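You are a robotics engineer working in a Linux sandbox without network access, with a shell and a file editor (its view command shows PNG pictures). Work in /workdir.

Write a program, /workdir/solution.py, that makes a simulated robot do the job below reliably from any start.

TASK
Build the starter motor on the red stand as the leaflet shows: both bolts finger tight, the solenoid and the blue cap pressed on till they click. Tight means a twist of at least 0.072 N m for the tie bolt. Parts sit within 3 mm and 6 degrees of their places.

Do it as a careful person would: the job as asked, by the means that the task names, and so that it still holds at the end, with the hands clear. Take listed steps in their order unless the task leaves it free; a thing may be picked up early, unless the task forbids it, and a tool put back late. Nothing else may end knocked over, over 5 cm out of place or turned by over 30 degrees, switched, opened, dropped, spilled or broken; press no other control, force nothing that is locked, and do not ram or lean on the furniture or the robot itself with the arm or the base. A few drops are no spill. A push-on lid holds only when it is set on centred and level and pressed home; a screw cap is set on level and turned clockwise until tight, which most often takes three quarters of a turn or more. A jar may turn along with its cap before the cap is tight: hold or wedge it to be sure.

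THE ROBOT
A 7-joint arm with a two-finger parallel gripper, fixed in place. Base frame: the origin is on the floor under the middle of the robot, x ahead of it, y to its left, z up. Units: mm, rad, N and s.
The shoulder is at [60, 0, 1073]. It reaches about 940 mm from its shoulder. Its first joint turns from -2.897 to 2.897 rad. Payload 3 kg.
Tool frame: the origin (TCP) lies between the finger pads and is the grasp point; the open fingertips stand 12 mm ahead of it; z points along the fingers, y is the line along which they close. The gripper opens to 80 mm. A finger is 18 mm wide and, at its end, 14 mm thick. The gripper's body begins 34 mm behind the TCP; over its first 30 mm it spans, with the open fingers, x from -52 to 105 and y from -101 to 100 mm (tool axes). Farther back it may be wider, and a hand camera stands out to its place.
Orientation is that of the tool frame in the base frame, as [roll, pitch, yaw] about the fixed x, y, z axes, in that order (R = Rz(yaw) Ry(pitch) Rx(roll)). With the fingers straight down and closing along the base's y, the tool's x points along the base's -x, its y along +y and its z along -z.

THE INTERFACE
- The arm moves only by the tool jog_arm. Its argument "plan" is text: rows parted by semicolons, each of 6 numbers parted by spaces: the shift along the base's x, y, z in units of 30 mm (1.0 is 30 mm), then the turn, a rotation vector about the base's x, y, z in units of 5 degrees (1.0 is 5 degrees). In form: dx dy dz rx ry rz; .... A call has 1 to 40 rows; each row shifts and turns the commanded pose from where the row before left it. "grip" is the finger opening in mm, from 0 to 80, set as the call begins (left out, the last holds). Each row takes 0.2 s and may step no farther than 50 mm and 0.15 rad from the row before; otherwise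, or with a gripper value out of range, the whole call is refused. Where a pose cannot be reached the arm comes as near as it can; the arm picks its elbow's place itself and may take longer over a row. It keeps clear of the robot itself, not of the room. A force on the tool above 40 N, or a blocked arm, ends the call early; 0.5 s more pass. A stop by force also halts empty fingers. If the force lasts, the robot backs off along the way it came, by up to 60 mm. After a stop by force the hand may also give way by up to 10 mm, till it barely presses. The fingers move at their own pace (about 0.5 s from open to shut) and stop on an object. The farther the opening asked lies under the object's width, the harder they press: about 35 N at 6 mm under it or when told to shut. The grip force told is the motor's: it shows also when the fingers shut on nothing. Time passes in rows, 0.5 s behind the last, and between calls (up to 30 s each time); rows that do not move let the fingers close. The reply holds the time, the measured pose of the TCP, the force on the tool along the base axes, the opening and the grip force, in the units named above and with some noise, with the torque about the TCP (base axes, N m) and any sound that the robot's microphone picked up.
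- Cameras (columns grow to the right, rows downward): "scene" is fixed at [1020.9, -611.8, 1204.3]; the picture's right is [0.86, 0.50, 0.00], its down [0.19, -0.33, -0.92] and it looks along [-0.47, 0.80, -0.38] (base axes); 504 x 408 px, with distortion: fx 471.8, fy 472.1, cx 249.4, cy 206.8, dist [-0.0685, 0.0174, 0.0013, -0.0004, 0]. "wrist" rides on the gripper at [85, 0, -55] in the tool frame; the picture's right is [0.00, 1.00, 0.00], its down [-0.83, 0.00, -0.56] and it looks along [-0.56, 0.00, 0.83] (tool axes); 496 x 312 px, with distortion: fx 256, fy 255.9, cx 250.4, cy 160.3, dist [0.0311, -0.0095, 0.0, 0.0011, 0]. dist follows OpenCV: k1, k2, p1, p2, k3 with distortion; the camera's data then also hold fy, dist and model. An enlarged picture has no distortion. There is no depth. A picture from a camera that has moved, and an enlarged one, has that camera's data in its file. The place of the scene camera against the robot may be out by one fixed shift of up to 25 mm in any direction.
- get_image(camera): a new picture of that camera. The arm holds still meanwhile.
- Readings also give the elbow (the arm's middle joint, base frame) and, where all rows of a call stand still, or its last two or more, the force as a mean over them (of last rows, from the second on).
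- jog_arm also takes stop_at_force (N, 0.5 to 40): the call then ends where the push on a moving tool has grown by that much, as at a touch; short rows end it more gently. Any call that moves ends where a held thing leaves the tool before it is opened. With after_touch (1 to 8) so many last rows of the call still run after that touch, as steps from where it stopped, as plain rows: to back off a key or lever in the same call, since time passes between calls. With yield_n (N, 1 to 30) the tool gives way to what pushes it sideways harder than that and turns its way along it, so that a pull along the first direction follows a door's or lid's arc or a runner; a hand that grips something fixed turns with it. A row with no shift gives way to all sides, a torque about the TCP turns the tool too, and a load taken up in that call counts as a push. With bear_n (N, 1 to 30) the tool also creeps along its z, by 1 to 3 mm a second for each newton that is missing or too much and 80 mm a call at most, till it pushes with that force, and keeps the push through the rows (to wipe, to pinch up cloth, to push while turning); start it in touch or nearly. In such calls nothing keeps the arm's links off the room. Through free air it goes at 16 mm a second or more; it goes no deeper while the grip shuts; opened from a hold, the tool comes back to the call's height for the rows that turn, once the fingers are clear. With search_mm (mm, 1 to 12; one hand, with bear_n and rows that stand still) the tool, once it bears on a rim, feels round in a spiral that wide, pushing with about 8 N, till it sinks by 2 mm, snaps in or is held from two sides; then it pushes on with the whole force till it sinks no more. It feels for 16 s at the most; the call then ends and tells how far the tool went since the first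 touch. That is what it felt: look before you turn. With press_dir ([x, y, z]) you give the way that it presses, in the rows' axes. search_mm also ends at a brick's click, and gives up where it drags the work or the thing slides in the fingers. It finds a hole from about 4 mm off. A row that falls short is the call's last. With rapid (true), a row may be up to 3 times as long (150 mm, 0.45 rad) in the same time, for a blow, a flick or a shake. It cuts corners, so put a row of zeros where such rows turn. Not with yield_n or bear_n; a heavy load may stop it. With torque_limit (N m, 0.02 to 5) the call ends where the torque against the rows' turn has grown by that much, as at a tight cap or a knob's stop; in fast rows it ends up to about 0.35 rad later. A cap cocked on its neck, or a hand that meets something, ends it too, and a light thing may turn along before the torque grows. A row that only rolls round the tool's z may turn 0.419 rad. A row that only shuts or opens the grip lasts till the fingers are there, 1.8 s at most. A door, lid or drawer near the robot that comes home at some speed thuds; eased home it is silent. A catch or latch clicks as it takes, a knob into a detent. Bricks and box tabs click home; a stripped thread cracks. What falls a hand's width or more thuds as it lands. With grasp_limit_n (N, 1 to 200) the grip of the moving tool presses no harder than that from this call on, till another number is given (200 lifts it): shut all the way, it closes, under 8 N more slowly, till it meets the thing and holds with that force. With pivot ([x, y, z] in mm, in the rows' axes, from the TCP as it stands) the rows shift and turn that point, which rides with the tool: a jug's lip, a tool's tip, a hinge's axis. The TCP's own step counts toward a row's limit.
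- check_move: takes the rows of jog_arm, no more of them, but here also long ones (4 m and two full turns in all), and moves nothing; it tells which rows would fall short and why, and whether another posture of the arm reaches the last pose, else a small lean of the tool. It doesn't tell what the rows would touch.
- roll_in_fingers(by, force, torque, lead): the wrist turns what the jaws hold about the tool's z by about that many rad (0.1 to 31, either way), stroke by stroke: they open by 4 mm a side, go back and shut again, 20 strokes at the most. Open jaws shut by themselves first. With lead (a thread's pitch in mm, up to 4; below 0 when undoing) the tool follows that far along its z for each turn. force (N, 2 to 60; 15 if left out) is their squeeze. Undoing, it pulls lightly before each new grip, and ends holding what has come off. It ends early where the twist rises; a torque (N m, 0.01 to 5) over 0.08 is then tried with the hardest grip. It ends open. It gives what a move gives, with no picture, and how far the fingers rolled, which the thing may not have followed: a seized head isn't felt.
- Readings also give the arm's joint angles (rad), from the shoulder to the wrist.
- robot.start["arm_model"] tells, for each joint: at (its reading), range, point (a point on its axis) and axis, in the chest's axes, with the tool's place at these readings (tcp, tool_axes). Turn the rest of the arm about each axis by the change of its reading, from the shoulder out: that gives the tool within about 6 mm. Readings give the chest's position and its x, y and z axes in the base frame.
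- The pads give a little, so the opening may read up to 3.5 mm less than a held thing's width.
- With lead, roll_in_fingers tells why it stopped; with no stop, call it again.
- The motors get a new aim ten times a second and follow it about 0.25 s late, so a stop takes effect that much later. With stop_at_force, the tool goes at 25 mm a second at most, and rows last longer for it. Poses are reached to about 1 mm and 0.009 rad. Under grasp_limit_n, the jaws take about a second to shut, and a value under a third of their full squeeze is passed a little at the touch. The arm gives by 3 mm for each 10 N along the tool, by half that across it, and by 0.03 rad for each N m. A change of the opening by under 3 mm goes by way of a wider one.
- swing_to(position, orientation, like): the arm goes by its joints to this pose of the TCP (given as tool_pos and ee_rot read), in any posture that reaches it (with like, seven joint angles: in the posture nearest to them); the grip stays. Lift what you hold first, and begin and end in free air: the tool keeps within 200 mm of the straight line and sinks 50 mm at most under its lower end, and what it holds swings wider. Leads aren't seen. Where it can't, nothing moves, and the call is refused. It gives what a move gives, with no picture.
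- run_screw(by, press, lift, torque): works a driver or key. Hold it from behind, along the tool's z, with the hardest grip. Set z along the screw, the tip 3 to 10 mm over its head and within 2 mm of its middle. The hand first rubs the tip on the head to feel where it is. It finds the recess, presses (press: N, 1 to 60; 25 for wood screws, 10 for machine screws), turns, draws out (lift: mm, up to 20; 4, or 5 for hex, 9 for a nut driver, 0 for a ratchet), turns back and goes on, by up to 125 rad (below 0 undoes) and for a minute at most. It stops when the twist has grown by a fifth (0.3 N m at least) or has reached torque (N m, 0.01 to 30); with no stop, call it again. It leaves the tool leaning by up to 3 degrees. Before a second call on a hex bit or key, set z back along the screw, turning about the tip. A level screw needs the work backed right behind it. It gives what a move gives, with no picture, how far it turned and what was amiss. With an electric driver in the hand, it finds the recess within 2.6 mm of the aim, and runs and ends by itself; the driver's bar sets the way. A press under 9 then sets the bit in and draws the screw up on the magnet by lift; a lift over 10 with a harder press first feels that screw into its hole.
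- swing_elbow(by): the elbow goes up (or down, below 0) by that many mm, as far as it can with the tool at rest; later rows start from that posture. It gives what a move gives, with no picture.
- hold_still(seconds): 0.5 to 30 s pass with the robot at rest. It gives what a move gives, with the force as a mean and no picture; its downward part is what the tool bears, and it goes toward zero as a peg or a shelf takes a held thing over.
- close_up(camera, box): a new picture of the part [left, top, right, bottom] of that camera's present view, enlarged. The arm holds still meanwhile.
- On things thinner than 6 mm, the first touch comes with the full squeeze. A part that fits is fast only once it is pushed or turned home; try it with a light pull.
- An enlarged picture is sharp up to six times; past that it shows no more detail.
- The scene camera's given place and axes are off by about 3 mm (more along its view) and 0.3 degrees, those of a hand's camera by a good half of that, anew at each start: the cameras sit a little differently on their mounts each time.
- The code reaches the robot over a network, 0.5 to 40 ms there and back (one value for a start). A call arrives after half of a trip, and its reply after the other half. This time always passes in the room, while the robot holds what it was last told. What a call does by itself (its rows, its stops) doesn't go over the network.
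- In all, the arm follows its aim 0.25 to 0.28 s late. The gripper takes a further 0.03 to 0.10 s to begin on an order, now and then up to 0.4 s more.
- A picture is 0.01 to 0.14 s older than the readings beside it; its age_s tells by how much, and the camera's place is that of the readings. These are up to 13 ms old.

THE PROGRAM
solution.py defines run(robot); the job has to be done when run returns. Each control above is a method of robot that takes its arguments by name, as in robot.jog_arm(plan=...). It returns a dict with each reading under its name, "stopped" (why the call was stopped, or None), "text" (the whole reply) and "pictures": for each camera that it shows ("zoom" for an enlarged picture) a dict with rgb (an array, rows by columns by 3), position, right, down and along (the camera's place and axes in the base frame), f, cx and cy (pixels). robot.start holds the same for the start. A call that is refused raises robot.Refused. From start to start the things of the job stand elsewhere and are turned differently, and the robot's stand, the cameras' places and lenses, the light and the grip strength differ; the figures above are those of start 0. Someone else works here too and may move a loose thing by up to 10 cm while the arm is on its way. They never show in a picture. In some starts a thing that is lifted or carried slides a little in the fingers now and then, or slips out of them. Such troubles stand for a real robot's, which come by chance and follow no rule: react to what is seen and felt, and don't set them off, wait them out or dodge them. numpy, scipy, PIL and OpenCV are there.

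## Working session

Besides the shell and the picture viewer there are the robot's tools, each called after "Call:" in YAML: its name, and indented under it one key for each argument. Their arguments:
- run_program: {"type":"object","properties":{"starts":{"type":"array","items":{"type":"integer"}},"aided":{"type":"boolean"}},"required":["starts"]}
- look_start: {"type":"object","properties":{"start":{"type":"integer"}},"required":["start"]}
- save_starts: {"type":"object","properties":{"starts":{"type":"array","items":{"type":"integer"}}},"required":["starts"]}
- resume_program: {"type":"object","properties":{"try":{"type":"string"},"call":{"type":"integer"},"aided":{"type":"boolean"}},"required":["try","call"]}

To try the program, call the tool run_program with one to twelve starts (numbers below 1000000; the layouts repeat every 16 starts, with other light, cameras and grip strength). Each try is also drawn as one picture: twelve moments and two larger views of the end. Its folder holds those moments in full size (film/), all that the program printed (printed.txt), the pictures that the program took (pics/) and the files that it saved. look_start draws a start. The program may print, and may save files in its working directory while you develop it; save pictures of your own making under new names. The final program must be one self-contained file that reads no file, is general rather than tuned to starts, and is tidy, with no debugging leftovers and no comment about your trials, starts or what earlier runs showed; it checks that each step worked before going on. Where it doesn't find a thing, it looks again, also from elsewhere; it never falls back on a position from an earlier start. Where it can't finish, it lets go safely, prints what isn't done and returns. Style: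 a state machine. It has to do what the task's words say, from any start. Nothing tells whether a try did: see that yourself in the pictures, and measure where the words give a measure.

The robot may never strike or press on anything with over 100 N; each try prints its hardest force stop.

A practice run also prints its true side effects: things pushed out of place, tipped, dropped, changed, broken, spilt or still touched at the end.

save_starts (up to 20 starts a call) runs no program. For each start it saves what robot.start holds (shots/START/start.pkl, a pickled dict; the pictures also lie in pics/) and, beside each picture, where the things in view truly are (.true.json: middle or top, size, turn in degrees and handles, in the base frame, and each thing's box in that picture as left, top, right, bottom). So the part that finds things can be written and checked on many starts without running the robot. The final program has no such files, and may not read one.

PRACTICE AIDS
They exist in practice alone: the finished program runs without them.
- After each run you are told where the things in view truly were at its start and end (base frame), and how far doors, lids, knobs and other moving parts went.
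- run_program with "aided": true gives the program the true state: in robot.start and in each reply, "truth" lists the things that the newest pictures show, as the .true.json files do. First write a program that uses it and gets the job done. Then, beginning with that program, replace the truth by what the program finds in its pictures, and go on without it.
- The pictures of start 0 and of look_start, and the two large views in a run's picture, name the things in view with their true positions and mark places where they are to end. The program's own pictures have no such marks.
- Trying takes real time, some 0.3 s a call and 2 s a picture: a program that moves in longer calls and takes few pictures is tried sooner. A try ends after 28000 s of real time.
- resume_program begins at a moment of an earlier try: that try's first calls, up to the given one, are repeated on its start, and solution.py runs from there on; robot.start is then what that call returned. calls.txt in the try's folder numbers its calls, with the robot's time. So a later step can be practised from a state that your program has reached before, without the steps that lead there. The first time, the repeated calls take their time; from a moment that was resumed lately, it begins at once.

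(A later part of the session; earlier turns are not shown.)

```bash
cd /workdir && cat src/f_plan.py
```

```text
# ---------------------------------------------------------------------------- planning

# The hand's body, the box on its back, the camera, the camera's stalk, the wrist, its handle and its plug.
HAND_POINTS = box_points([box(-19, 19, -101, 101, -100, -34), box(-25, 25, -85, 85, -100, -38),
                          box(-52, -21, -19, 19, -100, -56), box(74, 118, -16, 16, -95, -52),
                          box(21, 74, -7, 7, -105, -72), box(-45, 45, -35, 25, -200, -105),
                          box(-35, 35, -92, 45, -170, -105), box(-20, 20, 0, 105, -125, -100)], 9)
FOREARM_POINTS = np.array([
    *[(x, y, z) for x, z, _ in circle(52, 0) for y in range(-50, 131, 20)],
    *[(x, y, z) for x in range(20, 300, 20) for y in np.linspace(-55, 135 - x / 4, 9) for z in (-55, 55)]])
AWKWARD = 30    # an errand's cost above which a detour is worth a thought


@cache
def finger_points(opening):
    return box_points(finger_boxes(opening), 4)


def arm_points(hand):
    return np.vstack([apply(hand, HAND_POINTS), apply(posture(hand)[0], FOREARM_POINTS)])


def headroom(relief, hand, points, margin):
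    """How far the hand could sink before the arm, or these points in its frame, come too near to a thing."""
    return min(relief.gap(apply(hand, np.vstack([points, HAND_POINTS])), margin).min(),
               relief.gap(apply(posture(hand)[0], FOREARM_POINTS), 50).min() + 30)


def lean_cost(lean):
    return lean / 16 + (lean / 35) ** 2


def finger_cost(relief, hand, opening):
    return relief.nearness(apply(hand, finger_points(opening)), 0, 5) / 2


def arm_cost(relief, hand):
    """How awkward this pose of the hand is; infinite if it is out of reach or touches something."""
    for points in (HAND_POINTS[::23], HAND_POINTS):
        body = apply(hand, points)
        cost = 2 * relief.nearness(body, 2, 16)
        if cost == np.inf or body[:, 2].min() < relief.floor + 4 or norm(apply(hand, (0, 0, -207)) - SHOULDER) > 805:
            return np.inf
    wrist, room = posture(hand)
    cost += 2 * relief.nearness(apply(wrist, FOREARM_POINTS), 7, 50) if room > 0 else np.inf
    aside = heading_of(hand) - bearing_of(hand[:3, 3])
    return cost + max(0, 25 - room) / 10 + lean_cost(180 - lean_of(hand)) + ((aside - 20) / 80) ** 2


@dataclass
class Grip:
    cost: float
    band: Band
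    hand: np.ndarray    # its pose in the part's frame


@cache
def grips_on(kind, standing):
    """The ways in which the fingers can hold a part, closing along its y."""
    found = []
    offsets = (0,) if standing else (0, -3, 3, -5, 5, -6, 6, -7, 7, -8, 8)
    for band in kind.bands[:1 if standing else None]:
        for tilt, share, offset in itertools.product(range(-150, 151, 5), (0, 0.5, 1), offsets):
            corner = 9 * abs(turn('y', tilt)[0]).sum()
            height = band.low + share * (band.high - band.low - 4) + corner
            hand = shift(offset, 0, height) @ attitude(0, tilt) @ shift(z=-PAD_MIDDLE)
            axis = apply(inv(hand), [(0, 0, z) for z in np.arange(band.low, band.high, 0.5)])
            contact = (abs(axis - (0, 0, PAD_MIDDLE)) < 9).all(1).sum() / 2
            around = apply(hand, np.vstack([HAND_POINTS, finger_points(band.width + 1)]))
            if contact >= 3 and min(solid.distance(around).min() for solid in kind.solids) > 0:
                x, _, z = inv(hand)[:3, 3] - CAMERA_PLACE
                foot_in_view = abs(np.degrees(np.arctan2(-x, z)) - CAMERA_SQUINT) < 30
                cost = 20 / contact + 2 * share + tilt % 2 + abs(offset) / 3 + 8 * (not foot_in_view)
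                found.append(Grip(cost, band, hand))
    return found


def skews_for(part):
    """The ways in which the hand may be askew as it shuts on a part, each with its cost."""
    rolls = (0, -6, 6, -12, 12) if part.stands and not part.kind.rests_at else (0,)
    asides = (0, -24, 24) if part.stands and part.kind.height < 15 else (0,)
    return [(abs(roll) + abs(aside) / 3, shift(y=aside) @ turn('x', roll)) for roll in rolls for aside in asides]


@dataclass
class Errand:
    """A plan to take a part and to set it down or, with no band to grip, to rake it along."""
    cost: float = np.inf
    part: Thing = None
    band: Band = None
    grip: np.ndarray = None     # the hand's pose in the part's frame
    skew: np.ndarray = None     # from there, the hand's pose as it takes the part
    opening: float = 0          # of the fingers as they come down
    place: np.ndarray = None    # the part's pose at the end
    final: bool = False         # whether that is on the motor
    drags: bool = False         # whether a stroke bears on top of the part, or pushes it from behind


def cheapest(errands):
    return min(errands, key=lambda errand: errand.cost)


def plan_errand(relief, part, places, final=False):
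    """The grip that serves best both for taking a part and for setting it at one of the places."""
    kind, known = part.kind, {}

    def placing_cost(hand, band):
        key = band.width, *hand.round(2).flat
        if key not in known:
            hand = shift(z=band.drop * final) @ hand
            known[key] = arm_cost(relief, hand) + finger_cost(relief, hand, band.width + 6) + final * (band.drop / 7) ** 2
        return known[key]

    if lean_of(part.pose) > 172:
        headings = [(0, heading) for heading in range(45, 405, 90 if kind is BRUSHES else 45)]
    elif not part.stands:
        headings = [(abs(roll) / 4, part.uphill + side + roll) for side in (0, 180) for roll in (0, -10, 10, -25, 25)]
    elif kind.flats:
        headings = [(0, flat + side) for flat in kind.flats for side in (-90, 90)]
    else:
        headings = [(4 * bool(heading % 15), heading) for heading in range(0, 360, 5)]
    options, skews = [], skews_for(part)
    for grip, (odd, heading) in itertools.product(grips_on(kind, part.stands), headings):
        hand = turn('z', heading) @ grip.hand
        if (lean := 180 - lean_of(part.pose @ hand)) < 62:
            options += [(grip.cost + odd + cost, lean_cost(lean), grip.band, hand, skew) for cost, skew in skews]
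    best = Errand()
    for cost, leaning, band, hand, skew in sorted(options, key=lambda option: sum(option[:2])):
        if 2 * (cost + leaning) > best.cost:
            break
        taking = part.pose @ hand @ skew
        cost += 20 * sum(norm(rotation_between(taking, balked)) < 0.2 for balked in part.balked)
        if (cost := cost + arm_cost(relief, taking)) < best.cost:
            width = band.width + 2 * abs(skew[1, 3])
            cost, opening = min((cost + finger_cost(relief, taking, width + play) + 12 / play, min(width + play, 80))
                                for play in (14, 6))
            for place in places if cost < best.cost else ():
                if (total := cost + placing_cost(place @ hand, band)) < best.cost:
                    best = Errand(total, part, band, hand, skew, opening, place, final)
    return best


def plan_fitting(bench, part, step):
    seat = bench.stand @ shift(*step.seat) @ shift(z=step.proud)
    seats = [seat @ turn('z', yaw) for yaw in range(0, 360, step.kind.period if step.kind.keyed else 15)]
    return plan_errand(bench.relief(part), part, seats, final=True)


def parking_attitudes(part):
    """How a part may be put down, the best first: its pose over the origin and the ways it may face."""
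    kind, lean = part.kind, lean_of(part.pose)
    lying = min(kind.rests, key=lambda rest: abs(lean_of(rest) - 80))
    if lean < 40 or lean < 120 and kind not in (CARRIER, ARMATURE, BOLT):
        yield np.eye(4), range(0, 360, 30)
    if lean > 8 and kind.height > kind.radius:
        yield lying, (120, 135, 150)
        yield lying, range(0, 360, 45)
    if lean > 120:      # let go at a slant, it tips over by itself
        for slant, height in ((95, 0), (95, 15)) if kind is CARRIER else ((70, 20), (62, 45)):
            sunk = Thing(kind, turn('y', slant)).skin()[:, 2].min()
            yield shift(z=height - sunk) @ turn('y', slant), range(0, 360, 45)


def plan_parking(bench, part):
    """An errand that leaves a part where, and so that, it is easier to take."""
    relief, spots, best = bench.relief(part), bench.free_spots(part, 3), Errand()
    if part.kind is ARMATURE and lean_of(part.pose) < 40:
        spots = [apply(bench.block, (*SPARE_HOLE, ARMATURE.rests_at))]
    spins = range(0, 360, 45) if lean_of(part.pose) > 172 else (part.uphill,)
    for rest, yaws in parking_attitudes(part):
        places = [shift(*spot) @ turn('z', bearing_of(spot) + yaw) @ rest @ turn('z', 180 - spin)
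                  for spot, yaw, spin in itertools.product(spots, yaws, spins) if norm((spot - part.middle)[:2]) > 20]
        best = cheapest([best, plan_errand(relief, part, places)])
        if best.cost < AWKWARD or part.stands:
            break
    return replace(best, cost=best.cost + AWKWARD - 5 + 15 * part.parked)


def plan_stroke(bench, part):
    """A stroke of the shut fingertips that brings a part farther into the open."""
    relief, with_part, skin = bench.relief(part), bench.relief(), part.skin()
    floor, lies = skin[:, 2].min(), 45 < lean_of(part.pose) < 120
    frame = turn('z', np.degrees(np.arctan2(part.pose[1, 2], part.pose[0, 2])))
    attitudes = [attitude(heading, tilt) @ turn('x', roll) for heading, tilt, roll in
                 itertools.product(range(0, 360, 15), (0, -15, 15, -30, 30, -45), (0, -10, 10))]
    best = Errand()
    for angle in (0, 20, 90, 160, 180, 200, 270, 340) if lies else range(0, 360, 30):
        direction, drags = (frame @ turn('z', angle))[:3, 0], lies and angle % 180 != 90
        lengths = itertools.takewhile(lambda length: relief.gap(skin + length * direction, 0).min() > -3,
                                      range(20, 170, 10))
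        cost, length = min(((bench.crowding(relief, part.middle + length * direction) + length / 20, length)
                            for length in lengths), default=(np.inf, 0))
        if cost > bench.crowding(relief, part.middle):
            continue
        if drags:
            spots = apply(part.pose, [(0, 0, share * part.kind.height) for share in (0.2, 0.5, 0.8)])
            spots = [spot - (0, 0, with_part.gap(spot, 0) - 2) for spot in spots if (spot - part.middle) @ direction > -1]
        else:
            behind = part.middle + (((skin - part.middle) @ direction).min() - 19) * direction
            spots = [np.r_[behind[:2], floor + height] for height in (2, 8, 16) if floor + height < part.top - 2]
        for spot, hand in itertools.product(spots, attitudes):
            tips = apply(hand, finger_points(0))
            hand = shift(*spot - tips[tips[:, 2] < tips[:, 2].min() + 1].mean(0)) @ hand
            total = cost + with_part.nearness(apply(hand, finger_points(0)), 0, 1) / 10
            for share in np.linspace(0, 1, 5):
                if total < best.cost:
                    on_way = shift(*share * length * direction) @ hand
                    total += (arm_cost(relief, on_way) + finger_cost(relief, on_way, 0)) / 15
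            if total < best.cost:
                best = Errand(total, part, grip=inv(part.pose) @ hand, skew=np.eye(4),
                              place=shift(*length * direction) @ part.pose, drags=drags)
    return best


def plan_moving(bench, parts, step):
    """The errand that fits one of the parts or, where that is awkward, parks it."""
    errands = [plan_fitting(bench, part, step) for part in parts]
    if cheapest(errands).cost > AWKWARD:
        errands += [plan_parking(bench, part) for part in parts]
    return cheapest(errands)


def plan_step(bench, step):
    """The next errand of a step. It may be to clear another part out of the way."""
    parts = [thing for thing in bench.loose if thing.kind is step.kind]
    errand, cleared = plan_moving(bench, parts, step), copy.copy(bench)
    if errand.cost > 2 * AWKWARD:
        others = [thing for thing in bench.loose if thing.kind not in (BOLT, step.kind) and thing.top > parts[0].middle[2]
                  and norm((thing.middle - parts[0].middle)[:2]) < 50 + thing.top - bench.height]
        for group in (*itertools.combinations(others, 1), others) if others else ():
            cleared.loose = [thing for thing in bench.loose if thing not in group]
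            if plan_moving(cleared, parts, step).cost < errand.cost - AWKWARD:
                if (clearing := cheapest(plan_parking(bench, other) for other in group)).part:
                    return clearing
    return errand if errand.part else cheapest(plan_stroke(bench, part) for part in parts)


def walled_in(bench):
    """The loose parts that the motor, once it has grown, would keep the arm from."""
    later = copy.copy(bench)
    later.loose, later.fitted = list(bench.loose), list(bench.fitted)
    for step in LEAFLET[len(bench.fitted):]:
        for part in [thing for thing in later.loose if thing.kind is step.kind]:
            behind = apply(inv(bench.stand), part.middle)[1] > 0 and not part.kind.rests_at
            if behind and len(later.fitted) > 7 and plan_fitting(later, part, step).cost > AWKWARD:
                yield part
            later.loose.remove(part)
        later.fitted.append(Thing(step.kind, bench.stand @ shift(*step.seat)))


def plan_view(bench, thing, heading, distance):
    """A pose of the hand, as near to this heading as may be, from which the camera sees a thing."""
    relief, target = bench.relief(), thing.neck[:3, 3] if thing.stands else thing.middle
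    rim = circle(0.6 * thing.kind.radius, thing.top + 1) + (*target[:2], 0)
    options = sorted((abs(aside) / 30 + abs(slant - 22) / 10 + farther / 25, aside, slant, farther)
                     for aside in range(-180, 180, 20) for slant in range(-18, 53, 10) for farther in (0, 50, 110, 180))
    best = np.inf, None
    for cost, aside, slant, farther in options:
        if cost > best[0]:
            break
        view = viewpoint(target, heading + aside, slant, distance + farther)
        if reach_left(view) > 8 and headroom(relief, view, finger_points(80), 12) > 5:
            rays = np.linspace(rim, apply(view, CAMERA_PLACE), 80)
            cost += 12 * (relief.gap(rays, 0) < 0).any(0).mean()
            best = min(best, (cost, view), key=lambda option: option[0])
    return best[1]


def at_height(pose, z):
    return shift(z=z - pose[2, 3]) @ pose


def lowest_heights(relief, track, points, margin):
    """For each pose of the hand: the TCP's least height at which the arm and these points keep the margin."""
    return np.array([hand[2, 3] - headroom(relief, hand, points, margin) for hand in track])


def high_route(bench, start, goal):
    """The corners of a way for the empty hand: up, over everything, and down."""
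    points = np.vstack([finger_points(0), finger_points(80)])[::5]
    level = lowest_heights(bench.relief(), [start, *rows_along((start, goal), 10)], points, 12).max() + 8
    if norm((goal - start)[:2, 3]) > 90:
        level = max(level, bench.height + 130)
    return [at_height(end, level) for end in (start, goal) if end[2, 3] < level] + [goal]


def low_route(bench, start, goal, part, held):
    """The rows of a way to above the goal on which a carried part, should it fall, comes to least harm."""
    relief, load = bench.relief(part), Thing(part.kind, held).skin()
    points = np.vstack([finger_points(part.kind.bands[0].width)[::5], load])
    first, way = coordinates(start), coordinates(goal) - coordinates(start)
    across = np.r_[way[1], -way[0], 0, 0, 0, 0] / max(norm(way[:2]), 150)
    routes = []
    for aside, share in [(0, 0.5), *itertools.product((-160, -100, -50, 50, 100, 160), (0.15, 0.5, 0.9))]:
        track = [start, *rows_along((start, hand_at(first + share * way + aside * across), goal), 10)]
        heights = ndimage.maximum_filter1d(lowest_heights(relief, track, points, 7), 5) + 9
        heights[-1] = max(heights[-1], goal[2, 3])
        hurdles, count = ndimage.label([relief.covers(apply(hand, load), 12) for hand in track])
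        for hurdle in range(1, count + 1):
            heights[hurdles == hurdle] = heights[hurdles == hurdle].max()
        route = [at_height(hand, z) for hand, z in zip(track, heights)]
        strays = (min(apply(inv(bench.stand), hand[:3, 3])[1] for hand in route[len(route) // 4:]) < -190
                  or min(map(reach_left, route[::3])) < -2)
        routes.append((strays, (heights - start[2, 3] + 25 + 150 * (hurdles > 0)).sum(), route))
    route = min(routes, key=lambda option: option[:2])[2]
    return [row for leg in ((start, route[0]), route) for row in rows_along(leg, 22)]
```

```bash
cd /workdir && sed -n 1,290p src/g_job.py
```

```text
# ---------------------------------------------------------------------------- the job

def polar(bearing, radius, z):
    return apply(shift(*SHOULDER[:2]) @ turn('z', bearing), (radius, 0, z))


@dataclass(eq=False)
class Outlook:
    """A view of the bench from above."""
    hand: np.ndarray
    target: np.ndarray
    picture: Picture = None


def outlooks_over(bench, turned):
    """Views that cover the bench: a sweep from the robot's side, and one from over the far parts."""
    bearings = bearing_of(bench.stand[:3, 3]) + turned + np.arange(84, -85, -14)
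    for sweep, aside, slant, middle, radii in ((bearings, 0, 14, 590, (410, 600, 820)),
                                               (bearings[::-1] + 7, 180, 0, 760, (660, 860))):
        for bearing in sweep:
            hand = viewpoint(polar(bearing, middle, bench.height), bearing + aside, slant, 465, 0)
            for target in (polar(bearing, radius, bench.height) for radius in radii):
                (x, y, _), (hand_x, _, _) = apply(inv(bench.stand), [target, hand[:3, 3]])
                if abs(x - 60) < 640 and abs(y) < 350 and hand_x > -470:
                    yield Outlook(hand, target)


class Trouble(Exception):
    """The job cannot go on."""


class Bump(Exception):
    """The arm met something on its way."""


class Job:
    """The state machine. Each state is a method that returns the next state."""

    def __init__(self, robot):
        self.robot = robot
        self.arm = Arm(robot)
        self.camera = HandCamera(robot, self.arm)
        self.steps = list(LEAFLET)
        self.tries = Counter()
        self.bench = self.errand = None
        self.held = None        # the part's pose in the hand
        self.source = None      # and where it was taken from
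        self.views = []         # pictures of the part that is about to be taken
        self.outlooks = []      # the bench as it looked at first
        self.unsearched = []    # those outlooks from which a lost part has not been sought yet
        self.strays = []        # where and how it may lie
        self.doubts = []        # what is done but could not be confirmed
        self.trouble = None     # why the job was given up

    def run(self, state):
        while state:
            try:
                state = state()
            except Bump:
                state = self.draw_back
            except (Trouble, self.robot.Refused) as trouble:
                state = None if state == self.let_go else self.let_go if self.trouble else self.put_back
                self.trouble = self.trouble or trouble
        self.report()

    def report(self):
        if self.steps:
            print(f'Stopped at the {self.step.kind.name}: {self.trouble}.')
            print('Not done:', ', '.join(step.kind.name for step in self.steps))
        else:
            print('The starter motor is built.')
        for doubt in self.doubts:
            print('Not confirmed:', doubt)

    # ------------------------------------------------------------------------ helpers

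    @property
    def step(self):
        return self.steps[0]

    @property
    def part(self):
        return self.errand.part

    @property
    def seat(self):
        return self.bench.stand @ shift(*self.step.seat)

    def pin_offset(self):
        """How far the pin for a planet gear stands from its proper place."""
        if not self.errand.final or self.step.kind is not PLANET:
            return np.zeros(3)
        pins = apply(self.bench.fitted[1].pose, [(*pin, 54) for pin in PINS])
        return min(pins - self.seat[:3, 3], key=norm)

    def sunk(self, pose):
        """How far the part has to rise from this pose to come out of its hole."""
        return max(0, -self.bench.relief(self.part).gap(pose[:3, 3], 0)) * (lean_of(pose) < 20)

    def destination(self):
        """The hand's pose at which the part is let go, and how far above that it begins to engage."""
        errand = self.errand
        drop, entry = errand.band.drop, self.part.kind.entry - self.step.proud
        if not errand.final:
            drop, entry = 0, self.sunk(errand.place)
        return shift(*self.pin_offset() + (0, 0, drop)) @ errand.place @ inv(self.held), entry - drop

    def above_part(self, hand, gap):
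        """This pose of the hand, raised till the fingers are that far above the part."""
        return shift(z=self.part.top + gap - apply(hand, finger_points(self.errand.opening))[:, 2].min()) @ hand

    def holds(self):
        return self.arm.opening > 1.5

    def clicked(self):
        return 'snap' in self.arm.sounds or 'click' in self.arm.sounds

    def again(self, state, why, most):
        self.tries[why] += 1
        if self.tries[why] > most:
            raise Trouble(why)
        return state

    def travel(self, goal, opening):
        """Takes the empty hand to the goal. The fingers move only once they are clear."""
        arm, route, gently = self.arm, high_route(self.bench, self.arm.aim, goal), {}
        if len(route) > 1 and route[0][2, 3] > arm.aim[2, 3] and abs(opening - arm.opening) > 1:
            arm.move(route.pop(0))
        if len(route) > 1 and norm((route[-2] - goal)[:2]) < 0.01 and self.bench.is_tight_for(goal):
            if arm.move(*route[:-1], grip=float(opening)):
                raise Bump
            arm.raise_elbow()
            route, gently = [goal], {'step': 5, 'stop_at_force': 8}
        if arm.move(*route, grip=float(opening), **gently):
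            raise Bump

    def look_at(self, thing, heading, distance, margin=8):
        """A picture of a thing, from as near to this side and distance as the arm allows."""
        view = plan_view(self.bench, thing, heading, distance)
        if view is None:
            raise Trouble(f'there is no view of the {thing.kind.name}')
        self.travel(view, 80)
        return self.shoot(thing, margin)

    def shoot(self, thing, margin=8):
        """A picture of a thing that knows what else may hide it."""
        picture = self.camera.shoot(thing.bounds(margin))
        picture.screens += self.bench.solids_near(thing.middle, 130, thing.pose)
        return picture

    def look_out(self, outlook):
        if norm((outlook.hand - self.arm.aim)[:3, 3]) > 5:
            self.travel(outlook.hand, 80)
        return self.camera.shoot(outlook.target, 2.5)

    def two_views(self, thing, margin=8):
        """Pictures of a thing under the hand: one from here and one from farther round."""
        distance = 130 + thing.kind.height - thing.kind.bands[0].low
        return [self.shoot(thing, margin), self.look_at(thing, heading_of(self.arm.aim) + 50, distance, margin)]

    def sits_right(self):
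        kind, off = self.part.kind, inv(self.seat) @ self.part.pose
        turned = abs(wrap(yaw_of(off), kind.period)) if kind.keyed else 0
        return norm(off[:2, 3]) < 2.5 and off[2, 3] < self.step.proud + 1.6 and max(turned, lean_of(off)) < 3.5

    def carrier_swing(self, pictures):
        """Sees where the planet gears have pushed their carrier. Returns how far they have turned it."""
        bench, (carrier, *gears) = self.bench, self.bench.fitted[1:]
        for thing in (carrier, *gears):
            for picture in pictures:
                picture.screens[1:] = bench.solids_near(thing.middle, 130, thing.pose)
            thing.pose = refit(pictures, thing.kind, thing.pose).pose
        x, y, _ = bench.stand[:3, :3].T @ np.transpose([gear.middle - carrier.middle for gear in (*gears, self.part)])
        swing = wrap(np.degrees(np.arctan2(-x, y)), 120).mean()
        if len(gears) == 2:
            carrier.pose[:3, :3] = (bench.stand @ turn('z', swing))[:3, :3]
        return swing

    def bolt_gap(self):
        return (inv(self.seat) @ self.part.pose)[2, 3]

    def straddle(self, bolt):
        """Sets the open fingers plumb around a bolt's head."""
        head, relief = apply(bolt.pose, (0, 0, BOLT.bands[0].low + 12.5)), self.bench.relief(bolt)
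        hands = sorted((shift(*head) @ attitude(yaw_of(bolt.pose) + 30 + 60 * k) for k in range(6)),
                       key=lambda hand: arm_cost(relief, hand) + min(finger_cost(relief, shift(z=4) @ hand, 18), 30))
        for higher, hand in enumerate(hands[:3]):
            self.travel(shift(z=15) @ hand, 18)
            self.arm.move(shift(z=higher) @ hand, step=3, stop_at_force=5)
            short = self.arm.aim[2, 3] - hand[2, 3]
            if short < 2.5 and not self.arm.align(shift(z=short + bool(self.arm.reply['stopped'])) @ hand):
                return
            self.arm.rise(15, step=6)
        raise Trouble("the fingers did not get around a bolt's head")

    def roll(self, bolt, turns, torque):
        """Turns a bolt in. Returns whether the twist rose to the torque, and how far the fingers rolled."""
        self.straddle(bolt)
        angle = self.arm.joints[6]
        reply = self.robot.roll_in_fingers(by=float(2 * np.pi * turns), force=20, torque=torque, lead=BOLT_PITCH)
        self.arm.note(reply, disturbed=True)
        self.arm.rise(18, step=6)
        self.arm.roll_to(angle)
        return 'torque asked' in (reply['stopped'] or ''), reply['fingers rolled'] / (2 * np.pi)

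    # ------------------------------------------------------------------------ states: looking around

    def find_stand(self):
        if tries := self.tries['the red stand was not found']:
            bearing = (45, 0, -45)[tries - 1]
            self.arm.move(viewpoint(polar(bearing, 600, BENCH_HEIGHT), bearing, 25, 450), grip=80)
        overviews = [Picture(self.robot.get_image(camera=name)['pictures'][name]) for name in ('scene', 'wrist')]
        for place in itertools.chain(*map(red_patches, overviews)):
            self.arm.move(viewpoint(place, bearing_of(place), 18, 380), grip=80)
            picture = self.camera.shoot(place, 1.7)
            chart = Chart(shift(*place[:2], BENCH_HEIGHT), (-160, 160), (-160, 160))
            scores = chart.circle_scores([picture], [((31, 72), (26, 75), (19.4, 75)), ((23, 72), (15, 75), (11.4, 76))])
            (_, motor), (_, solenoid) = (chart.peaks(score, 1)[0] for score in scores)
            apart = (solenoid - motor)[:2, 3]
            if abs(norm(apart) - SOLENOID_X) < 5:
                self.bench = Bench(motor @ turn('z', np.degrees(np.arctan2(apart[1], apart[0]))))
                return self.calibrate
        return self.again(self.find_stand, 'the red stand was not found', 3)

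    def calibrate(self):
        stand = self.bench.stand
        middle = apply(stand, (20, 0, 65))
        corners = apply(stand, list(itertools.product((-36, 84), (-50, 50), (60, 77))))
        pictures = []
        for aside, slant, distance in ((0, 15, 300), (-80, 25, 200), (0, 50, 280), (0, 60, 170), (0, 10, 150), (80, 25, 200), (165, 15, 200)):
            self.arm.move(viewpoint(middle, bearing_of(middle) + aside, slant, distance))
            pictures.append(self.camera.shoot(corners, 6 if pictures else 1.7))
        stand, self.camera.mount = fit_mount(pictures, STAND, stand)
        self.arm.rise(self.bench.height + 330 - self.arm.aim[2, 3])
        if likeness(pictures, STAND, stand) < 0.58:
            self.camera.mount = np.eye(4)
            return self.again(self.find_stand, 'the housing on the stand was not recognised', 2)
        self.bench = Bench(stand)
        self.bench.wood = np.median(pictures[0].tones.reshape(-1, 3), 0)
        return self.survey

    def survey(self):
        bench = self.bench
        outlooks = list(outlooks_over(bench, 5 * self.tries['parts are missing']))
        for outlook in outlooks:
            outlook.picture = self.look_out(outlook)
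        self.outlooks = self.outlooks or outlooks
        pictures = [outlook.picture for outlook in outlooks]
        if bench.block is None:
            bench.find_block(pictures)
        for picture in pictures:
            picture.screens += bench.fixtures() + [(t.kind.solids, t.pose) for t in bench.loose if t.kind is ARMATURE]
        missing = Counter(step.kind for step in self.steps) - Counter(thing.kind for thing in bench.loose)
        bench.find_things(pictures, list(missing.elements()))
        if not bench.fitted:
            bench.find_clutter(pictures)
        if len(bench.loose) < len(self.steps) and not self.tries['parts are missing']:
            return self.again(self.survey, 'parts are missing', 3)
        return self.choose

    def lose(self):
        """The part may not be where it was thought to be: it fell or rolled, or someone moved it."""
        part, errand, poses = self.part, self.errand, []
        if self.held is not None:
            part.pose, self.held = self.arm.pose @ self.held, None
            self.arm.grip(self.arm.opening + 10)
            self.arm.rise(40, step=8)
            if norm((part.pose - self.source)[:2, 3]) < 10:
                poses = [self.source]
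        elif part.pose is errand.place:
            poses = [errand.place]
        if errand.final and norm((part.middle - self.seat[:3, 3])[:2]) < 30:
            poses += cocked_poses(part.kind, errand.place)
        self.bench.loose.remove(part)
        self.unsearched = sorted(self.outlooks, key=lambda outlook: norm(outlook.target - part.middle))
        self.strays = [Thing(part.kind, pose, 1) for pose in poses]
        return self.again(self.examine, 'the part was lost', 12)

    def scan(self):
        """Looks over one more stretch of the bench for something that was not there at first."""
        stretch, self.unsearched = self.unsearched[:5], self.unsearched[5:]
        self.strays = [stray for outlook in self.outlooks if outlook in stretch
                       for stray in self.bench.find_strays(self.look_out(outlook), outlook.picture, self.part.kind)]
        return self.examine if stretch else self.choose

    def examine(self):
        """Looks closely at what is most likely to be the lost part."""
        if not self.strays or (lead := likeliest(self.strays)).score < 0.13:
            return self.scan
        bench, kind = self.bench, lead.kind
```

```bash
cd /workdir && sed -n 290,560p src/g_job.py
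```

```text
        bench, kind = self.bench, lead.kind
        near = [stray for stray in self.strays if norm((stray.middle - lead.middle)[:2]) < 15 + kind.height / 3]
        self.strays = [stray for stray in self.strays if stray not in near]
        margin = 12 + max(norm(stray.middle - lead.middle) for stray in near)
        bench.loose.append(lead)
        pictures = [self.look_at(lead, bearing_of(lead.middle) + aside, 190 + kind.height / 4, margin)
                    for aside in (-30, 70, 170)[:2 + (kind is BOLT)]]
        bench.loose.remove(lead)
        found = bench.find_bolt(pictures) if kind is BOLT else find_fallen(pictures, kind, [s.pose for s in near])
        if found.score < 0.4 and kind is not BOLT and lead.eye is not None:
            poses = [pose for stray in sorted(near, key=lambda s: -s.score)[:4] for pose in propped_poses(stray)]
            found = likeliest([found, find_fallen(pictures, kind, poses)])
        if found.score < 0.27:
            return self.examine
        self.part.pose, self.part.balked = found.pose, []
        bench.loose.append(self.part)
        if self.errand.final and self.sits_right():
            return self.inspect
        bench.set_down(self.part)
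        return self.choose

    # ------------------------------------------------------------------------ states: taking a part

    def choose(self):
        """Decides which part to move next, how to hold it and where to take it."""
        bench = self.bench
        if self.trouble:
            return self.let_go
        if all(thing.kind is not self.step.kind for thing in bench.loose):
            return self.again(self.survey, 'parts are missing', 3)
        if abs(self.arm.joints[2]) > 75:
            bearing = bearing_of(bench.stand[:3, 3])
            self.travel(shift(*polar(bearing, 480, bench.height + 340)) @ attitude(bearing), 80)
            self.arm.straighten()
        errands = [plan_parking(bench, part) for part in walled_in(bench)] if self.step.kind is RING else []
        self.errand = next((errand for errand in errands if errand.part), None) or plan_step(bench, self.step)
        if not self.errand.part:
            raise Trouble('the hand cannot get at the part')
        return self.again(self.locate if self.errand.band else self.rake, 'the part was tried too often', 16)

    def rake(self):
        """Strokes a part out of a place in which the fingers cannot get around it."""
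        arm, part, errand = self.arm, self.part, self.errand
        hand = part.pose @ errand.grip
        self.travel(self.above_part(hand, 12), 0)
        touched = arm.move(shift(z=-7 * errand.drags) @ hand, step=2, stop_at_force=4)
        if touched and not errand.drags:
            arm.rise(1)
        feel = {'bear_n': 5, 'press_dir': [0, 0, -1]} if touched and errand.drags else {'stop_at_force': 10}
        arm.follow(rows_along((arm.aim, errand.place @ inv(part.pose) @ arm.aim), 4.5), **feel)
        arm.move(self.above_part(arm.aim, 15), step=4)
        part.pose = errand.place
        return self.lose

    def locate(self):
        part, kind, errand = self.part, self.part.kind, self.errand
        distance = 160 + kind.height - kind.bands[0].low * part.stands
        self.views = [self.look_at(part, heading_of(part.pose @ errand.grip), min(distance, 230))]
        self.arm.raise_elbow()
        seen = find_near(self.views, kind, part.pose, 6) if part.stands else part
        if kind in (ARMATURE, BOLT) or lean_of(seen.pose) > 0.01:
            pose = fit(self.views, kind.solids, seen.pose, (2, 2, 0, 0.03, 0.03, 0.05),
                       reaches=(1.5, 1, 0.6, 0.3), about=shift(*seen.neck[:3, 3]))
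            seen = Thing(kind, pose, likeness(self.views, kind.solids, pose))
        if seen.score < 0.27:
            return self.lose
        part.pose = seen.pose
        self.errand = plan_fitting(self.bench, part, self.step) if errand.final else plan_parking(self.bench, part)
        return self.approach if self.errand.part else self.choose

    def approach(self):
        part, kind, errand = self.part, self.part.kind, self.errand
        self.travel(self.above_part(part.pose @ errand.grip @ errand.skew, 15), errand.opening)
        picture = self.shoot(part, 5)
        lean = 0.03 * (lean_of(part.pose) > 0.01)
        pose = fit([*self.views, picture], kind.solids, part.pose, (2, 2, 0.2, lean, lean, 0.05),
                   about=shift(*part.neck[:3, 3]))
        in_sight = len(picture.outline(kind.solids, pose, 1)[0]) > 3 * kind.radius
        if in_sight and likeness([picture], kind.solids, pose) < 0.12:
            return self.again(self.locate, 'the part was not where it had been seen', 4)
        part.pose = pose
        return self.take

    def take(self):
        arm, part, errand = self.arm, self.part, self.errand
        hand = part.pose @ errand.grip @ errand.skew
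        arm.align(self.above_part(hand, 5))
        if arm.move(hand, step=3, stop_at_force=5):
            if arm.pose[2, 3] > hand[2, 3] + 2:
                part.balked.append(hand)
                return self.back_off
            arm.rise(0.5)
        arm.grip(0)
        if not (self.holds() and -5 < arm.opening - errand.band.width < 3):
            return self.back_off
        x, _, z, _, tilt, _ = row_between(np.eye(4), inv(arm.pose) @ hand)
        self.held = twist((x, 0, z, 0, tilt, 0)) @ inv(errand.grip)
        self.source = part.pose
        if (sunk := self.sunk(part.pose)) > 3:
            arm.move(shift(*part.pose[:3, 2] * (sunk + 3)) @ arm.aim, step=6)
        return self.carry

    def back_off(self):
        self.arm.grip(self.errand.opening)
        self.arm.move(self.above_part(self.arm.aim, 15), step=6)
        return self.again(self.locate, 'the part could not be gripped', 5)

    def carry(self):
        arm = self.arm
        home, entry = self.destination()
        goal = shift(z=entry + 8) @ home
        if self.holds():
            rows = low_route(self.bench, arm.aim, goal, self.part, self.held)
            if not arm.follow(rows):
                arm.raise_elbow()
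                arm.move(goal, step=10)
            if arm.reply['stopped'] and self.holds():
                raise Bump
        return self.check_grip if self.holds() else self.lose

    def check_grip(self):
        """Sees how the part lies in the fingers now: it may have turned or slid."""
        part, kind, hand = self.part, self.part.kind, self.arm.pose
        part.pose = hand @ self.held
        pictures = [self.shoot(part, 12)]
        if not self.holds():
            return self.lose
        part.pose = find_in_hand(pictures, part, hand)
        self.held = inv(hand) @ part.pose
        return self.insert

    # ------------------------------------------------------------------------ states: fitting a part

    def insert(self):
        arm, final = self.arm, self.errand.final
        home, entry = self.destination()
        left = entry + 4
        arm.align(shift(z=left) @ home)
        for _ in range(6 * self.holds()):
            heights = [left]
            while heights[-1] > (1.5 if final and self.part.kind is CAN or self.errand.band.drop * final else -5):
                heights.append(heights[-1] - (3 if 6 < heights[-1] < left - 8 else 1))
            touched = arm.follow([shift(z=height - left) @ arm.aim for height in heights[1:]], stop_at_force=8)
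            before = left = arm.pose[2, 3] - home[2, 3]
            if left < 2 or not (touched and final and self.holds()):
                break
            arm.rise(-3.5, step=1.2)    # the chamfers may guide it in
            if arm.pose[2, 3] - home[2, 3] > max(before - 1, 2):
                arm.rise(3, step=3)
                arm.follow([arm.aim] * 4, bear_n=10, search_mm=3, press_dir=[0, 0, -1])
            left = arm.pose[2, 3] - home[2, 3]
            if left < 2 or before - left < 0.7 or norm((arm.pose - home)[:2, 3]) > 3:
                break
        if not self.holds():
            return self.release if left < entry + 4 else self.lose
        if left > 2.5:
            arm.rise(entry + 8 - left, step=5)
            return self.again(self.check_grip, 'the part would not go in', 4)
        return self.release

    def release(self):
        arm, part, errand = self.arm, self.part, self.errand
        if self.pin_offset().any() and self.holds():    # the gear draws its pin to the proper place
            arm.align(at_height(errand.place @ inv(self.held), arm.pose[2, 3] + 1.5), within=0.35)
        part.pose, part.balked, self.held = errand.place, [], None
        arm.grip(errand.band.width + (6 if errand.final and not errand.band.drop else 16))
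        arm.move(self.above_part(arm.aim, 15 + errand.band.drop), step=5)
        if errand.final:
            return self.inspect
        part.parked += 1
        return self.choose if part.stands or self.trouble else self.lose

    def inspect(self):
        part, kind = self.part, BOLT_HEAD if self.part.kind is BOLT else self.part.kind
        pictures = self.two_views(Thing(kind, part.pose), {PLANET: 30, BOLT_HEAD: 16}.get(kind, 8))
        seen = refit(pictures, kind, part.pose)
        if seen.score < 0.3:
            return self.lose
        part.pose = seen.pose
        swung = kind is PLANET and abs(self.carrier_swing(pictures)) > 3.5 and self.steps[1].kind is not PLANET
        if swung or not self.sits_right():
            return self.again(self.locate, 'the part does not sit right', 4)
        return {'screw': self.run_down, 'press': self.press}.get(self.step.fastening, self.tick_off)

    def run_down(self):
        """Screws a bolt in till just short of the bracket, which one tight bolt alone would tip."""
        bolt = self.part
        reached, turns = self.roll(bolt, np.clip((self.bolt_gap() - 0.25) / BOLT_PITCH, 0.1, 4), 0.08)
        pictures = self.two_views(Thing(BOLT_HEAD, bolt.pose), 16)
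        bolt.pose = likeliest(refit(pictures, BOLT_HEAD, shift(z=-sunk) @ bolt.pose, 1)
                              for sunk in np.arange(turns * BOLT_PITCH, -0.5, -1)).pose
        if self.bolt_gap() > (1.2 if reached else 0.6):
            return self.again(self.run_down, 'the bolt does not go in', 7)
        return self.tighten if self.bench.fitted[-1].kind is BOLT else self.tick_off

    def tighten(self):
        """Tightens the two bolts in turn, till neither gives any more."""
        done = self.tries['tighten']
        self.tries['tighten'] += 1
        torque = (0.06, 0.14)[done] if done < 2 else 0.1
        firm = done >= 2
        for bolt in (self.bench.fitted[-1], self.part):
            reached, turns = self.roll(bolt, 0.3 if done == 1 else 0.6, torque)
            firm = firm and reached and turns < 0.05
            picture = self.shoot(Thing(BOLT_HEAD, bolt.pose), 16)
            bolt.pose[:3, :3] = refit([picture], BOLT_HEAD, bolt.pose, 1).pose[:3, :3]
        if not firm and done < 6:
            return self.tighten
        if not firm:
            self.doubts.append('that the tie bolts are tight')
        return self.tick_off

    def press(self):
        """Presses on the part with the shut fingertips till it clicks."""
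        arm, part = self.arm, self.part
        if not self.clicked():
            top, relief = shift(*part.middle[:2], part.top), self.bench.relief(part)
            hand = min((top @ attitude(yaw_of(self.seat) + side, tilt) @ shift(-6 * np.sign(tilt), 0, -12)
                        for side in (0, 180) for tilt in range(-30, 31, 10)), key=lambda hand: arm_cost(relief, hand))
            self.travel(shift(z=8) @ hand, 0)
            if arm.rise(-20, step=1.2, stop_at_force=4):
                arm.rise(-7, step=1.5)
            arm.rise(25, step=5)
        return self.tick_off if self.clicked() else self.again(self.locate, 'the part does not click', 3)

    def tick_off(self):
        self.bench.loose.remove(self.part)
        self.bench.fitted.append(self.part)
        self.steps.pop(0)
        self.tries.clear()
        self.arm.sounds = ''
        return self.choose if self.steps else self.finish

    def finish(self):
        self.arm.rise(80)

    # ------------------------------------------------------------------------ states: giving way

    def draw_back(self):
        """Takes the hand up from whatever it has met, and tries another way."""
        self.again(None, 'the arm met something on its way', 2)
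        self.arm.rise(40, step=8)
        if self.held is not None:
            return self.carry
        if not self.errand:
            return self.survey
        self.part.balked.append(self.part.pose @ self.errand.grip @ self.errand.skew)
        return self.inspect if self.errand.final and self.sits_right() else self.choose

    def put_back(self):
        """Sets out to leave what the hand holds where it was taken from."""
        if self.held is None:
            return self.let_go
        self.errand = replace(self.errand, place=self.source, final=False)
        return self.carry

    def let_go(self):
        self.arm.grip(self.arm.opening + 10)
        self.arm.rise(max(BENCH_HEIGHT + 330 - self.arm.aim[2, 3], 10), step=10)


def run(robot):
    job = Job(robot)
    job.run(job.find_stand)
```

```bash
cd /workdir && ls; ls dev; ls runs | tail -40 | tr '\n' ' '; cat dev/build.sh; cat dev/t_log.py; cat dev/t_drop.py; cat dev/sub.py; cat dev/s.sh; nproc; free -g
```

```text
__pycache__
dev
pics
runs
shots
solution.py
src
start0
tmp
base.py
benches.pkl
benches2.pkl
build.sh
cal.py
cal6.pkl
cal6_0.99.pkl
cal6_1.0.pkl
cal6_1.01.pkl
cal6b.pkl
cal8_0.pkl
cal8_12.pkl
cal8_13.pkl
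cal8_2.pkl
cal8_3.pkl
cal8_4.pkl
cal8_6.pkl
cal8_7.pkl
dims.py
ds.py
ex.py
k2.py
k3.py
kin.py
l.sh
lib.py
maps.py
mkb.py
mkb2.py
mo.py
mont.py
p1.py
p2.py
p3.py
p4.py
p5.py
p6.py
q.py
q1.py
q2.py
q3.py
rect.py
resume.py
s.sh
sheet.py
show.py
snap.py
sub.py
sv.py
t1.py
t2.py
t3.py
t_collect.py
t_drop.py
t_log.py
t_settle.py
t_stand.py
t_survey.py
t_x.py
v.py
vv.py
w.sh
world.py
024_start34 024_start35 024_start37 024_start38 024_start39 024_start40 024_start42 024_start43 024_start44 024_start45 025_start4 026_start14 026_start15 026_start34 027_start48 027_start49 027_start51 027_start53 027_start54 027_start55 027_start56 027_start58 027_start59 027_start60 027_start61 027_start62 028_start56 029_start56 030_start64 030_start65 030_start66 030_start68 030_start69 030_start70 030_start71 030_start73 030_start74 030_start76 030_start78 030_start79 #!/bin/bash
# build.sh [tail file]: joins the sources (and a development tail) into solution.py
cd /workdir; cat src/[a-z]_*.py $@ > solution.py; python3 -m py_compile solution.py


# ======== development tail: logging, snapshots, resuming
import pickle as _pk, time as _t, traceback as _tb, base64 as _b64, zlib as _z, re as _re
RESUME = None
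STOP_AT = None
def _six(T): return ' '.join(f'{v:.2f}' for v in np.r_[T[:3,3],np.degrees(Rotation.from_matrix(T[:3,:3]).as_euler('xyz'))])
class _Log:
    n=0; pic=0; state=''; job=None; f=None; snaps={}; pics=[]; truth=None
def _say(*a):
    print(*a,file=_Log.f,flush=True)
class _Proxy:
    def __init__(s,r): s._r=r; s.start=r.start; s.Refused=r.Refused
    def __getattr__(s,name):
        fn=getattr(s._r,name)
        def call(**k):
            _Log.n+=1
            r=fn(**k)
            if r.get('truth'): _Log.truth=r['truth']
            if 'tool_pos' in r and name not in('get_image',) and (_Log.state not in('survey','calibrate','find_stand','scan') or r['stopped']):
                kk={a:b for a,b in k.items() if a!='plan'}
                extra=[l for l in r['text'].split('\n') if not _re.match(r'(time_s|tool_pos|ee_rot|ft_force|wrist_torque|gripper_width|grip_force|joint angles|joints allow|mean force|elbow|chest|$)',l)]
                _say(f"    #{_Log.n} {name} {k.get('plan','').count(';')+1} {kk} t={r['time_s']} p={r['tool_pos']} F={r['ft_force']} w={r['gripper_width']} g={r['grip_force']}",' | '.join(extra).replace('the force on the tool changed by as much as was asked; the commanded pose now lies on the row\'s line, as far along as the tool got','TOUCH').replace('the commanded pose is now the measured one','RESET')[:600])
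            return r
        return call
_like=likeness
def likeness(pictures,solids,pose,gap=0.8):
    v=_like(pictures,solids,pose,gap); j=_Log.job
    if _Log.state not in('survey','find_stand') and gap<1.4:
        for p in pictures:
            if not hasattr(p,'num'):
                p.num=len(_Log.pics); _Log.pics.append(dict(jpg=cv2.imencode('.png',p.rgb)[1],f=p.f,middle=p.middle,pose=p.pose,told=p.told,hand=p.screens[0][1] if p.screens else None,w=getattr(p,'w',80),state=_Log.state,n=_Log.n,fits=[]))
            _Log.pics[p.num]['fits'].append((next((k.name for k in (*KINDS,BOLT_HEAD) if k.solids is solids),'stand'),pose))
        if _Log.state not in('examine','run_down'): _say(f'  see {[p.num for p in pictures]} {v:.2f} stand[{_six(inv(j.bench.stand)@pose)}]', f'grip[{_six(inv(j.arm.pose)@pose@j.errand.grip)}]' if j.held is not None else '')
    return v
_ll=least_likeness
def least_likeness(pictures,solids,pose):
    likeness(pictures,solids,pose); return _ll(pictures,solids,pose)
_lk=likeliest
def likeliest(things):
    things=list(things); t=_lk(things); j=_Log.job
    _say(f'  best {len(_Log.pics)-1} {t.score:.2f} stand[{_six(inv(j.bench.stand)@t.pose)}] lean {lean_of(t.pose):.0f} of',' '.join(f'{x.score:.2f}/{lean_of(x.pose):.0f}' for x in sorted(things,key=lambda x:-x.score)[1:6])); return t
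_shoot=HandCamera.shoot
def _sh(s,*a,**k):
    p=_shoot(s,*a,**k); p.w=s.arm.opening; return p
HandCamera.shoot=_sh
def _pack(p): return dict(jpg=cv2.imencode('.jpg',p.rgb,[1,90])[1].tobytes(),f=p.f,middle=p.middle,pose=p.pose,told=p.told,hand=p.screens[0][1])
def _unpack(d):
    T=d['told']; return Picture(dict(rgb=cv2.imdecode(np.frombuffer(d['jpg'],np.uint8),1),f=d['f'],cx=d['middle'][0],cy=d['middle'][1],position=T[:3,3],right=T[:3,0],down=T[:3,1],along=T[:3,2]),inv(T)@d['pose'],[(finger_boxes(80),d['hand'])])
_fs=Bench.find_strays; _Log.scans=[]
def _fs2(s,p,e,k):
    _Log.scans.append((_Log.n,_pack(p),[o.picture for o in _Log.job.outlooks].index(e),k.name)); return _fs(s,p,e,k)
Bench.find_strays=_fs2
_note=Arm.note
def _nt(s,reply,*a,**k):
    aim=s.aim; r=_note(s,reply,*a,**k)
    if aim is not None: _Log.errs.append((_Log.n,_Log.state,bool(r),aim,s.pose,s.aim,reply.get('elbow'),reply.get('joint angles')))
    return r
Arm.note=_nt; _Log.errs=[]
_again=Job.again
def _ag(s,state,why,most):
    if 'too often' not in why: _say('  AGAIN',why)
    return _again(s,state,why,most)
Job.again=_ag
def _enc(o):
    if isinstance(o,Kind): return ('K',o.name)
    if isinstance(o,Thing): return ('T',id(o),{k:_enc(v) for k,v in vars(o).items()})
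    if isinstance(o,Errand): return ('G',{k:_enc(v) for k,v in vars(o).items()})
    if isinstance(o,Band): return ('B',dict(vars(o)))
    if isinstance(o,Prism): return ('P',o.corners,o.foot,o.top)
    if isinstance(o,list): return [_enc(x) for x in o]
    return o.copy() if isinstance(o,np.ndarray) else o
def _dec(o,memo):
    if isinstance(o,list): return [_dec(x,memo) for x in o]
    if isinstance(o,tuple) and isinstance(o[0],str):
        if o[0]=='K': return next(k for k in KINDS if k.name==o[1])
        if o[0]=='T': return memo.setdefault(o[1],Thing(**{k:_dec(v,memo) for k,v in o[2].items()}))
        if o[0]=='G': return Errand(**{k:_dec(v,memo) for k,v in o[1].items()})
        if o[0]=='B': return Band(**o[1])
        if o[0]=='P': return Prism(*o[1:])
    return o
def _snap(j):
    b=j.bench
    return dict(state=_Log.state,steps=len(j.steps),aim=j.arm.aim,mount=j.camera.mount,stand=b.stand,
        bench={k:_enc(v) for k,v in vars(b).items() if k not in('chart','stand','clutter')},clutter=_z.compress(b.clutter.tobytes()),job={k:_enc(getattr(j,k)) for k in('errand','held','source')})
def _wrap(name):
    fn=getattr(Job,name)
    def state(s):
        _Log.state=name
        if s.bench and name!='scan': _Log.snaps[_Log.n]=_snap(s)
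        _say(f'{name.upper()} {s.step.kind.name if s.steps else ""} call={_Log.n} cpu={_t.process_time():.0f} real={_t.time()-_Log.t0:.0f}')
        if STOP_AT and STOP_AT==(name,len(s.steps)): return None
        e=s.errand
        if name=='approach': _say(f'  {e.part.kind.name} cost {e.cost:.1f} tilt {180-lean_of(e.grip):.0f} lean {180-lean_of(e.part.pose@e.grip):.0f}>{180-lean_of(e.place@e.grip):.0f} partlean {lean_of(e.part.pose):.0f}>{lean_of(e.place):.0f} w{e.band.width} z{e.grip[2,3]:.0f} open {e.opening} skew {lean_of(e.skew):.0f},{e.skew[1,3]:.0f} {"" if e.final else "PARK"}')
        if name=='rake': _say(f'  STROKE {e.part.kind.name} cost {e.cost:.1f} drags {e.drags} lean {180-lean_of(e.part.pose@e.grip):.0f} by {(inv(s.bench.stand)@(e.place-e.part.pose))[:2,3].round()}')
        r=fn(s)
        if name=='scan' and s.strays: _say('  strays',[(round(float(t.score),2),apply(inv(s.bench.stand),t.middle).round().astype(int).tolist(),round(lean_of(t.pose))) for t in sorted(s.strays,key=lambda t:-t.score)[:3]])
        if name=='survey': _say('  found',len(s.bench.loose),[(t.kind.name[:9],round(float(t.score),2)) for t in s.bench.loose if 0<t.score<0.5])
        return r
    setattr(Job,name,state)
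_names=list(vars(Job)); 
for _n in _names[_names.index('find_stand'):_names.index('let_go')+1]:
    if getattr(Job,_n).__code__.co_argcount==1 and _n not in('holds','clicked'): _wrap(_n)
def run(robot):
    _Log.f=open('log.txt','w'); _Log.t0=_t.time()
    try:
        if RESUME: _Log.n=RESUME[0]
        j=_Log.job=Job(_Proxy(robot)); first='find_stand'
        if RESUME:
            d=_pk.loads(_z.decompress(_b64.b64decode(RESUME[1]))); memo={}
            j.steps=j.steps[-d['steps']:]; j.arm.aim=d['aim']; j.arm.samples=6; j.camera.mount=d['mount']; j.bench=Bench(d['stand']); first=RESUME[2] or d['state']
            j.bench.clutter=np.frombuffer(_z.decompress(d['clutter']),np.uint8).reshape(j.bench.clutter.shape).copy()
            j.outlooks=[Outlook(h,t,_unpack(p)) for h,t,p in d['outlooks']]
            for k,v in d['bench'].items(): setattr(j.bench,k,_dec(v,memo))
            for k,v in d['job'].items(): setattr(j,k,_dec(v,memo))
        j.run(getattr(j,first))
    except Exception:
        print(_tb.format_exc()[-900:]); _say(_tb.format_exc())
    _say(f'END left={len(_Log.job.steps)} call={_Log.n} cpu={_t.process_time():.0f} real={_t.time()-_Log.t0:.0f}')
    _pk.dump(dict(snaps=_Log.snaps,pics=_Log.pics,errs=_Log.errs,outlooks=[(o.hand,o.target,_pack(o.picture)) for o in _Log.job.outlooks],scans=_Log.scans),open('log.pkl','wb'))


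# ======== development tail: practises the recovery by letting parts go on the way
import zlib as _zz
_carry0=Job.carry; _H=dict(done=set(),rng=None)
def _idx(j): return next(i for i,s in enumerate(LEAFLET) if s is j.step)
def _carry(s):
    if _H['rng'] is None:
        _H['rng']=rng=np.random.default_rng(_zz.crc32(str(s.robot.start['tool_pos']).encode()+str(s.robot.start['ft_force']).encode()))
        _H['set']=PLANS[rng.integers(len(PLANS))]; _say('  AGAIN harness plan',_H['set'])
    i=_idx(s); rng=_H['rng']; arm=s.arm
    if i in _H['set'] and i not in _H['done'] and s.errand.final and s.holds():
        _H['done'].add(i); home,entry=s.destination()
        rows=low_route(s.bench,arm.aim,shift(z=entry+8)@home,s.part,s.held); r=int(rng.integers(len(rows)//4,len(rows)-2))
        _say(f'  AGAIN HARNESS drops {s.part.kind.name} at row {r}/{len(rows)} stand {apply(inv(s.bench.stand),(rows[r]@s.held)[:3,3]).round()}')
        if not arm.follow(rows[:r]):
            arm.follow([rows[r]]*2,grip=float(min(arm.opening+8,80))); arm.grip(0)
        return s.lose
    return _carry0(s)
Job.carry=_carry
_let0=Job.let_go
def _let(s):
    _let0(s); i=_idx(s); _say('  AGAIN GAVE UP',s.trouble); print('gave up',s.step.kind.name,s.trouble)
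    if i<13 and not isinstance(s.trouble,s.robot.Refused):
        s.steps=LEAFLET[13:16]; s.trouble=None; s.tries.clear(); s.held=None; s.arm.sounds=''; _H['set']=(*_H.get('set',()),13,14)
        return s.choose
Job.let_go=_let
PLANS=[(0,1,13,14),(1,7,14),(0,7,11),(7,12,13),(11,13,14)]
def sub(f,a,b,n=1):
    f='/workdir/'+f; s=open(f).read(); assert s.count(a)>=1,(f,a); open(f,'w').write(s.replace(a,b) if n==0 else s.replace(a,b,n))
A,B,C,D,E,F,G=[f'src/{n}.py' for n in 'a_geometry b_parts c_vision d_arm e_bench f_plan g_job'.split()]
def between(f,a,b,new):
    f='/workdir/'+f; s=open(f).read(); i=s.index(a); j=s.index(b,i) if b else len(s); open(f,'w').write(s[:i]+new+s[j:])
#!/bin/bash
# s.sh RUN: the troubles of each start
for d in /workdir/runs/$(printf %03d $1)_start*; do echo "== $(basename $d)"; python3 - $d/log.txt <<'P'
import sys,re
st='';out=[]
for l in open(sys.argv[1]):
    l=l.rstrip()
    if re.match('[A-Z_]+ ',l) and 'call=' in l: st=re.sub(r' cpu.*','',l).replace('call=','@')
    t=None
    if 'AGAIN' in l and 'bolt does not go in' not in l and 'come tight' not in l: t=l.strip()[6:]
    elif 'partlean' in l and not re.search(r'partlean [0-7]>0 .*skew \S+ ?$',l) or 'STROKE' in l: t=l.strip()
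    elif re.search('leant|left the tool|thud|crack|search_mm|RESET|blocked|fell short',l): t=re.sub(r'jog_arm|\{[^}]*\}| t=\S+| g=\S+|F=\[.*?\]','',l).strip().replace('the tool went since the first touch','went').replace('it sank and bears again, or is held from two sides','SANK')[:170]
    elif l.startswith('END') or 'Error' in l: t=l
    if t:
        if out and out[-1][1]==t: out[-1][2]+=1
        else: out.append([st,t,1])
for s,t,n in out: print(' ',s if not t.startswith('END') else '',':',t,f'x{n}' if n>1 else '')
P
done
2
               total        used        free      shared  buff/cache   available
Mem:               3           0           3           0           0           3
Swap:              0           0           0
```

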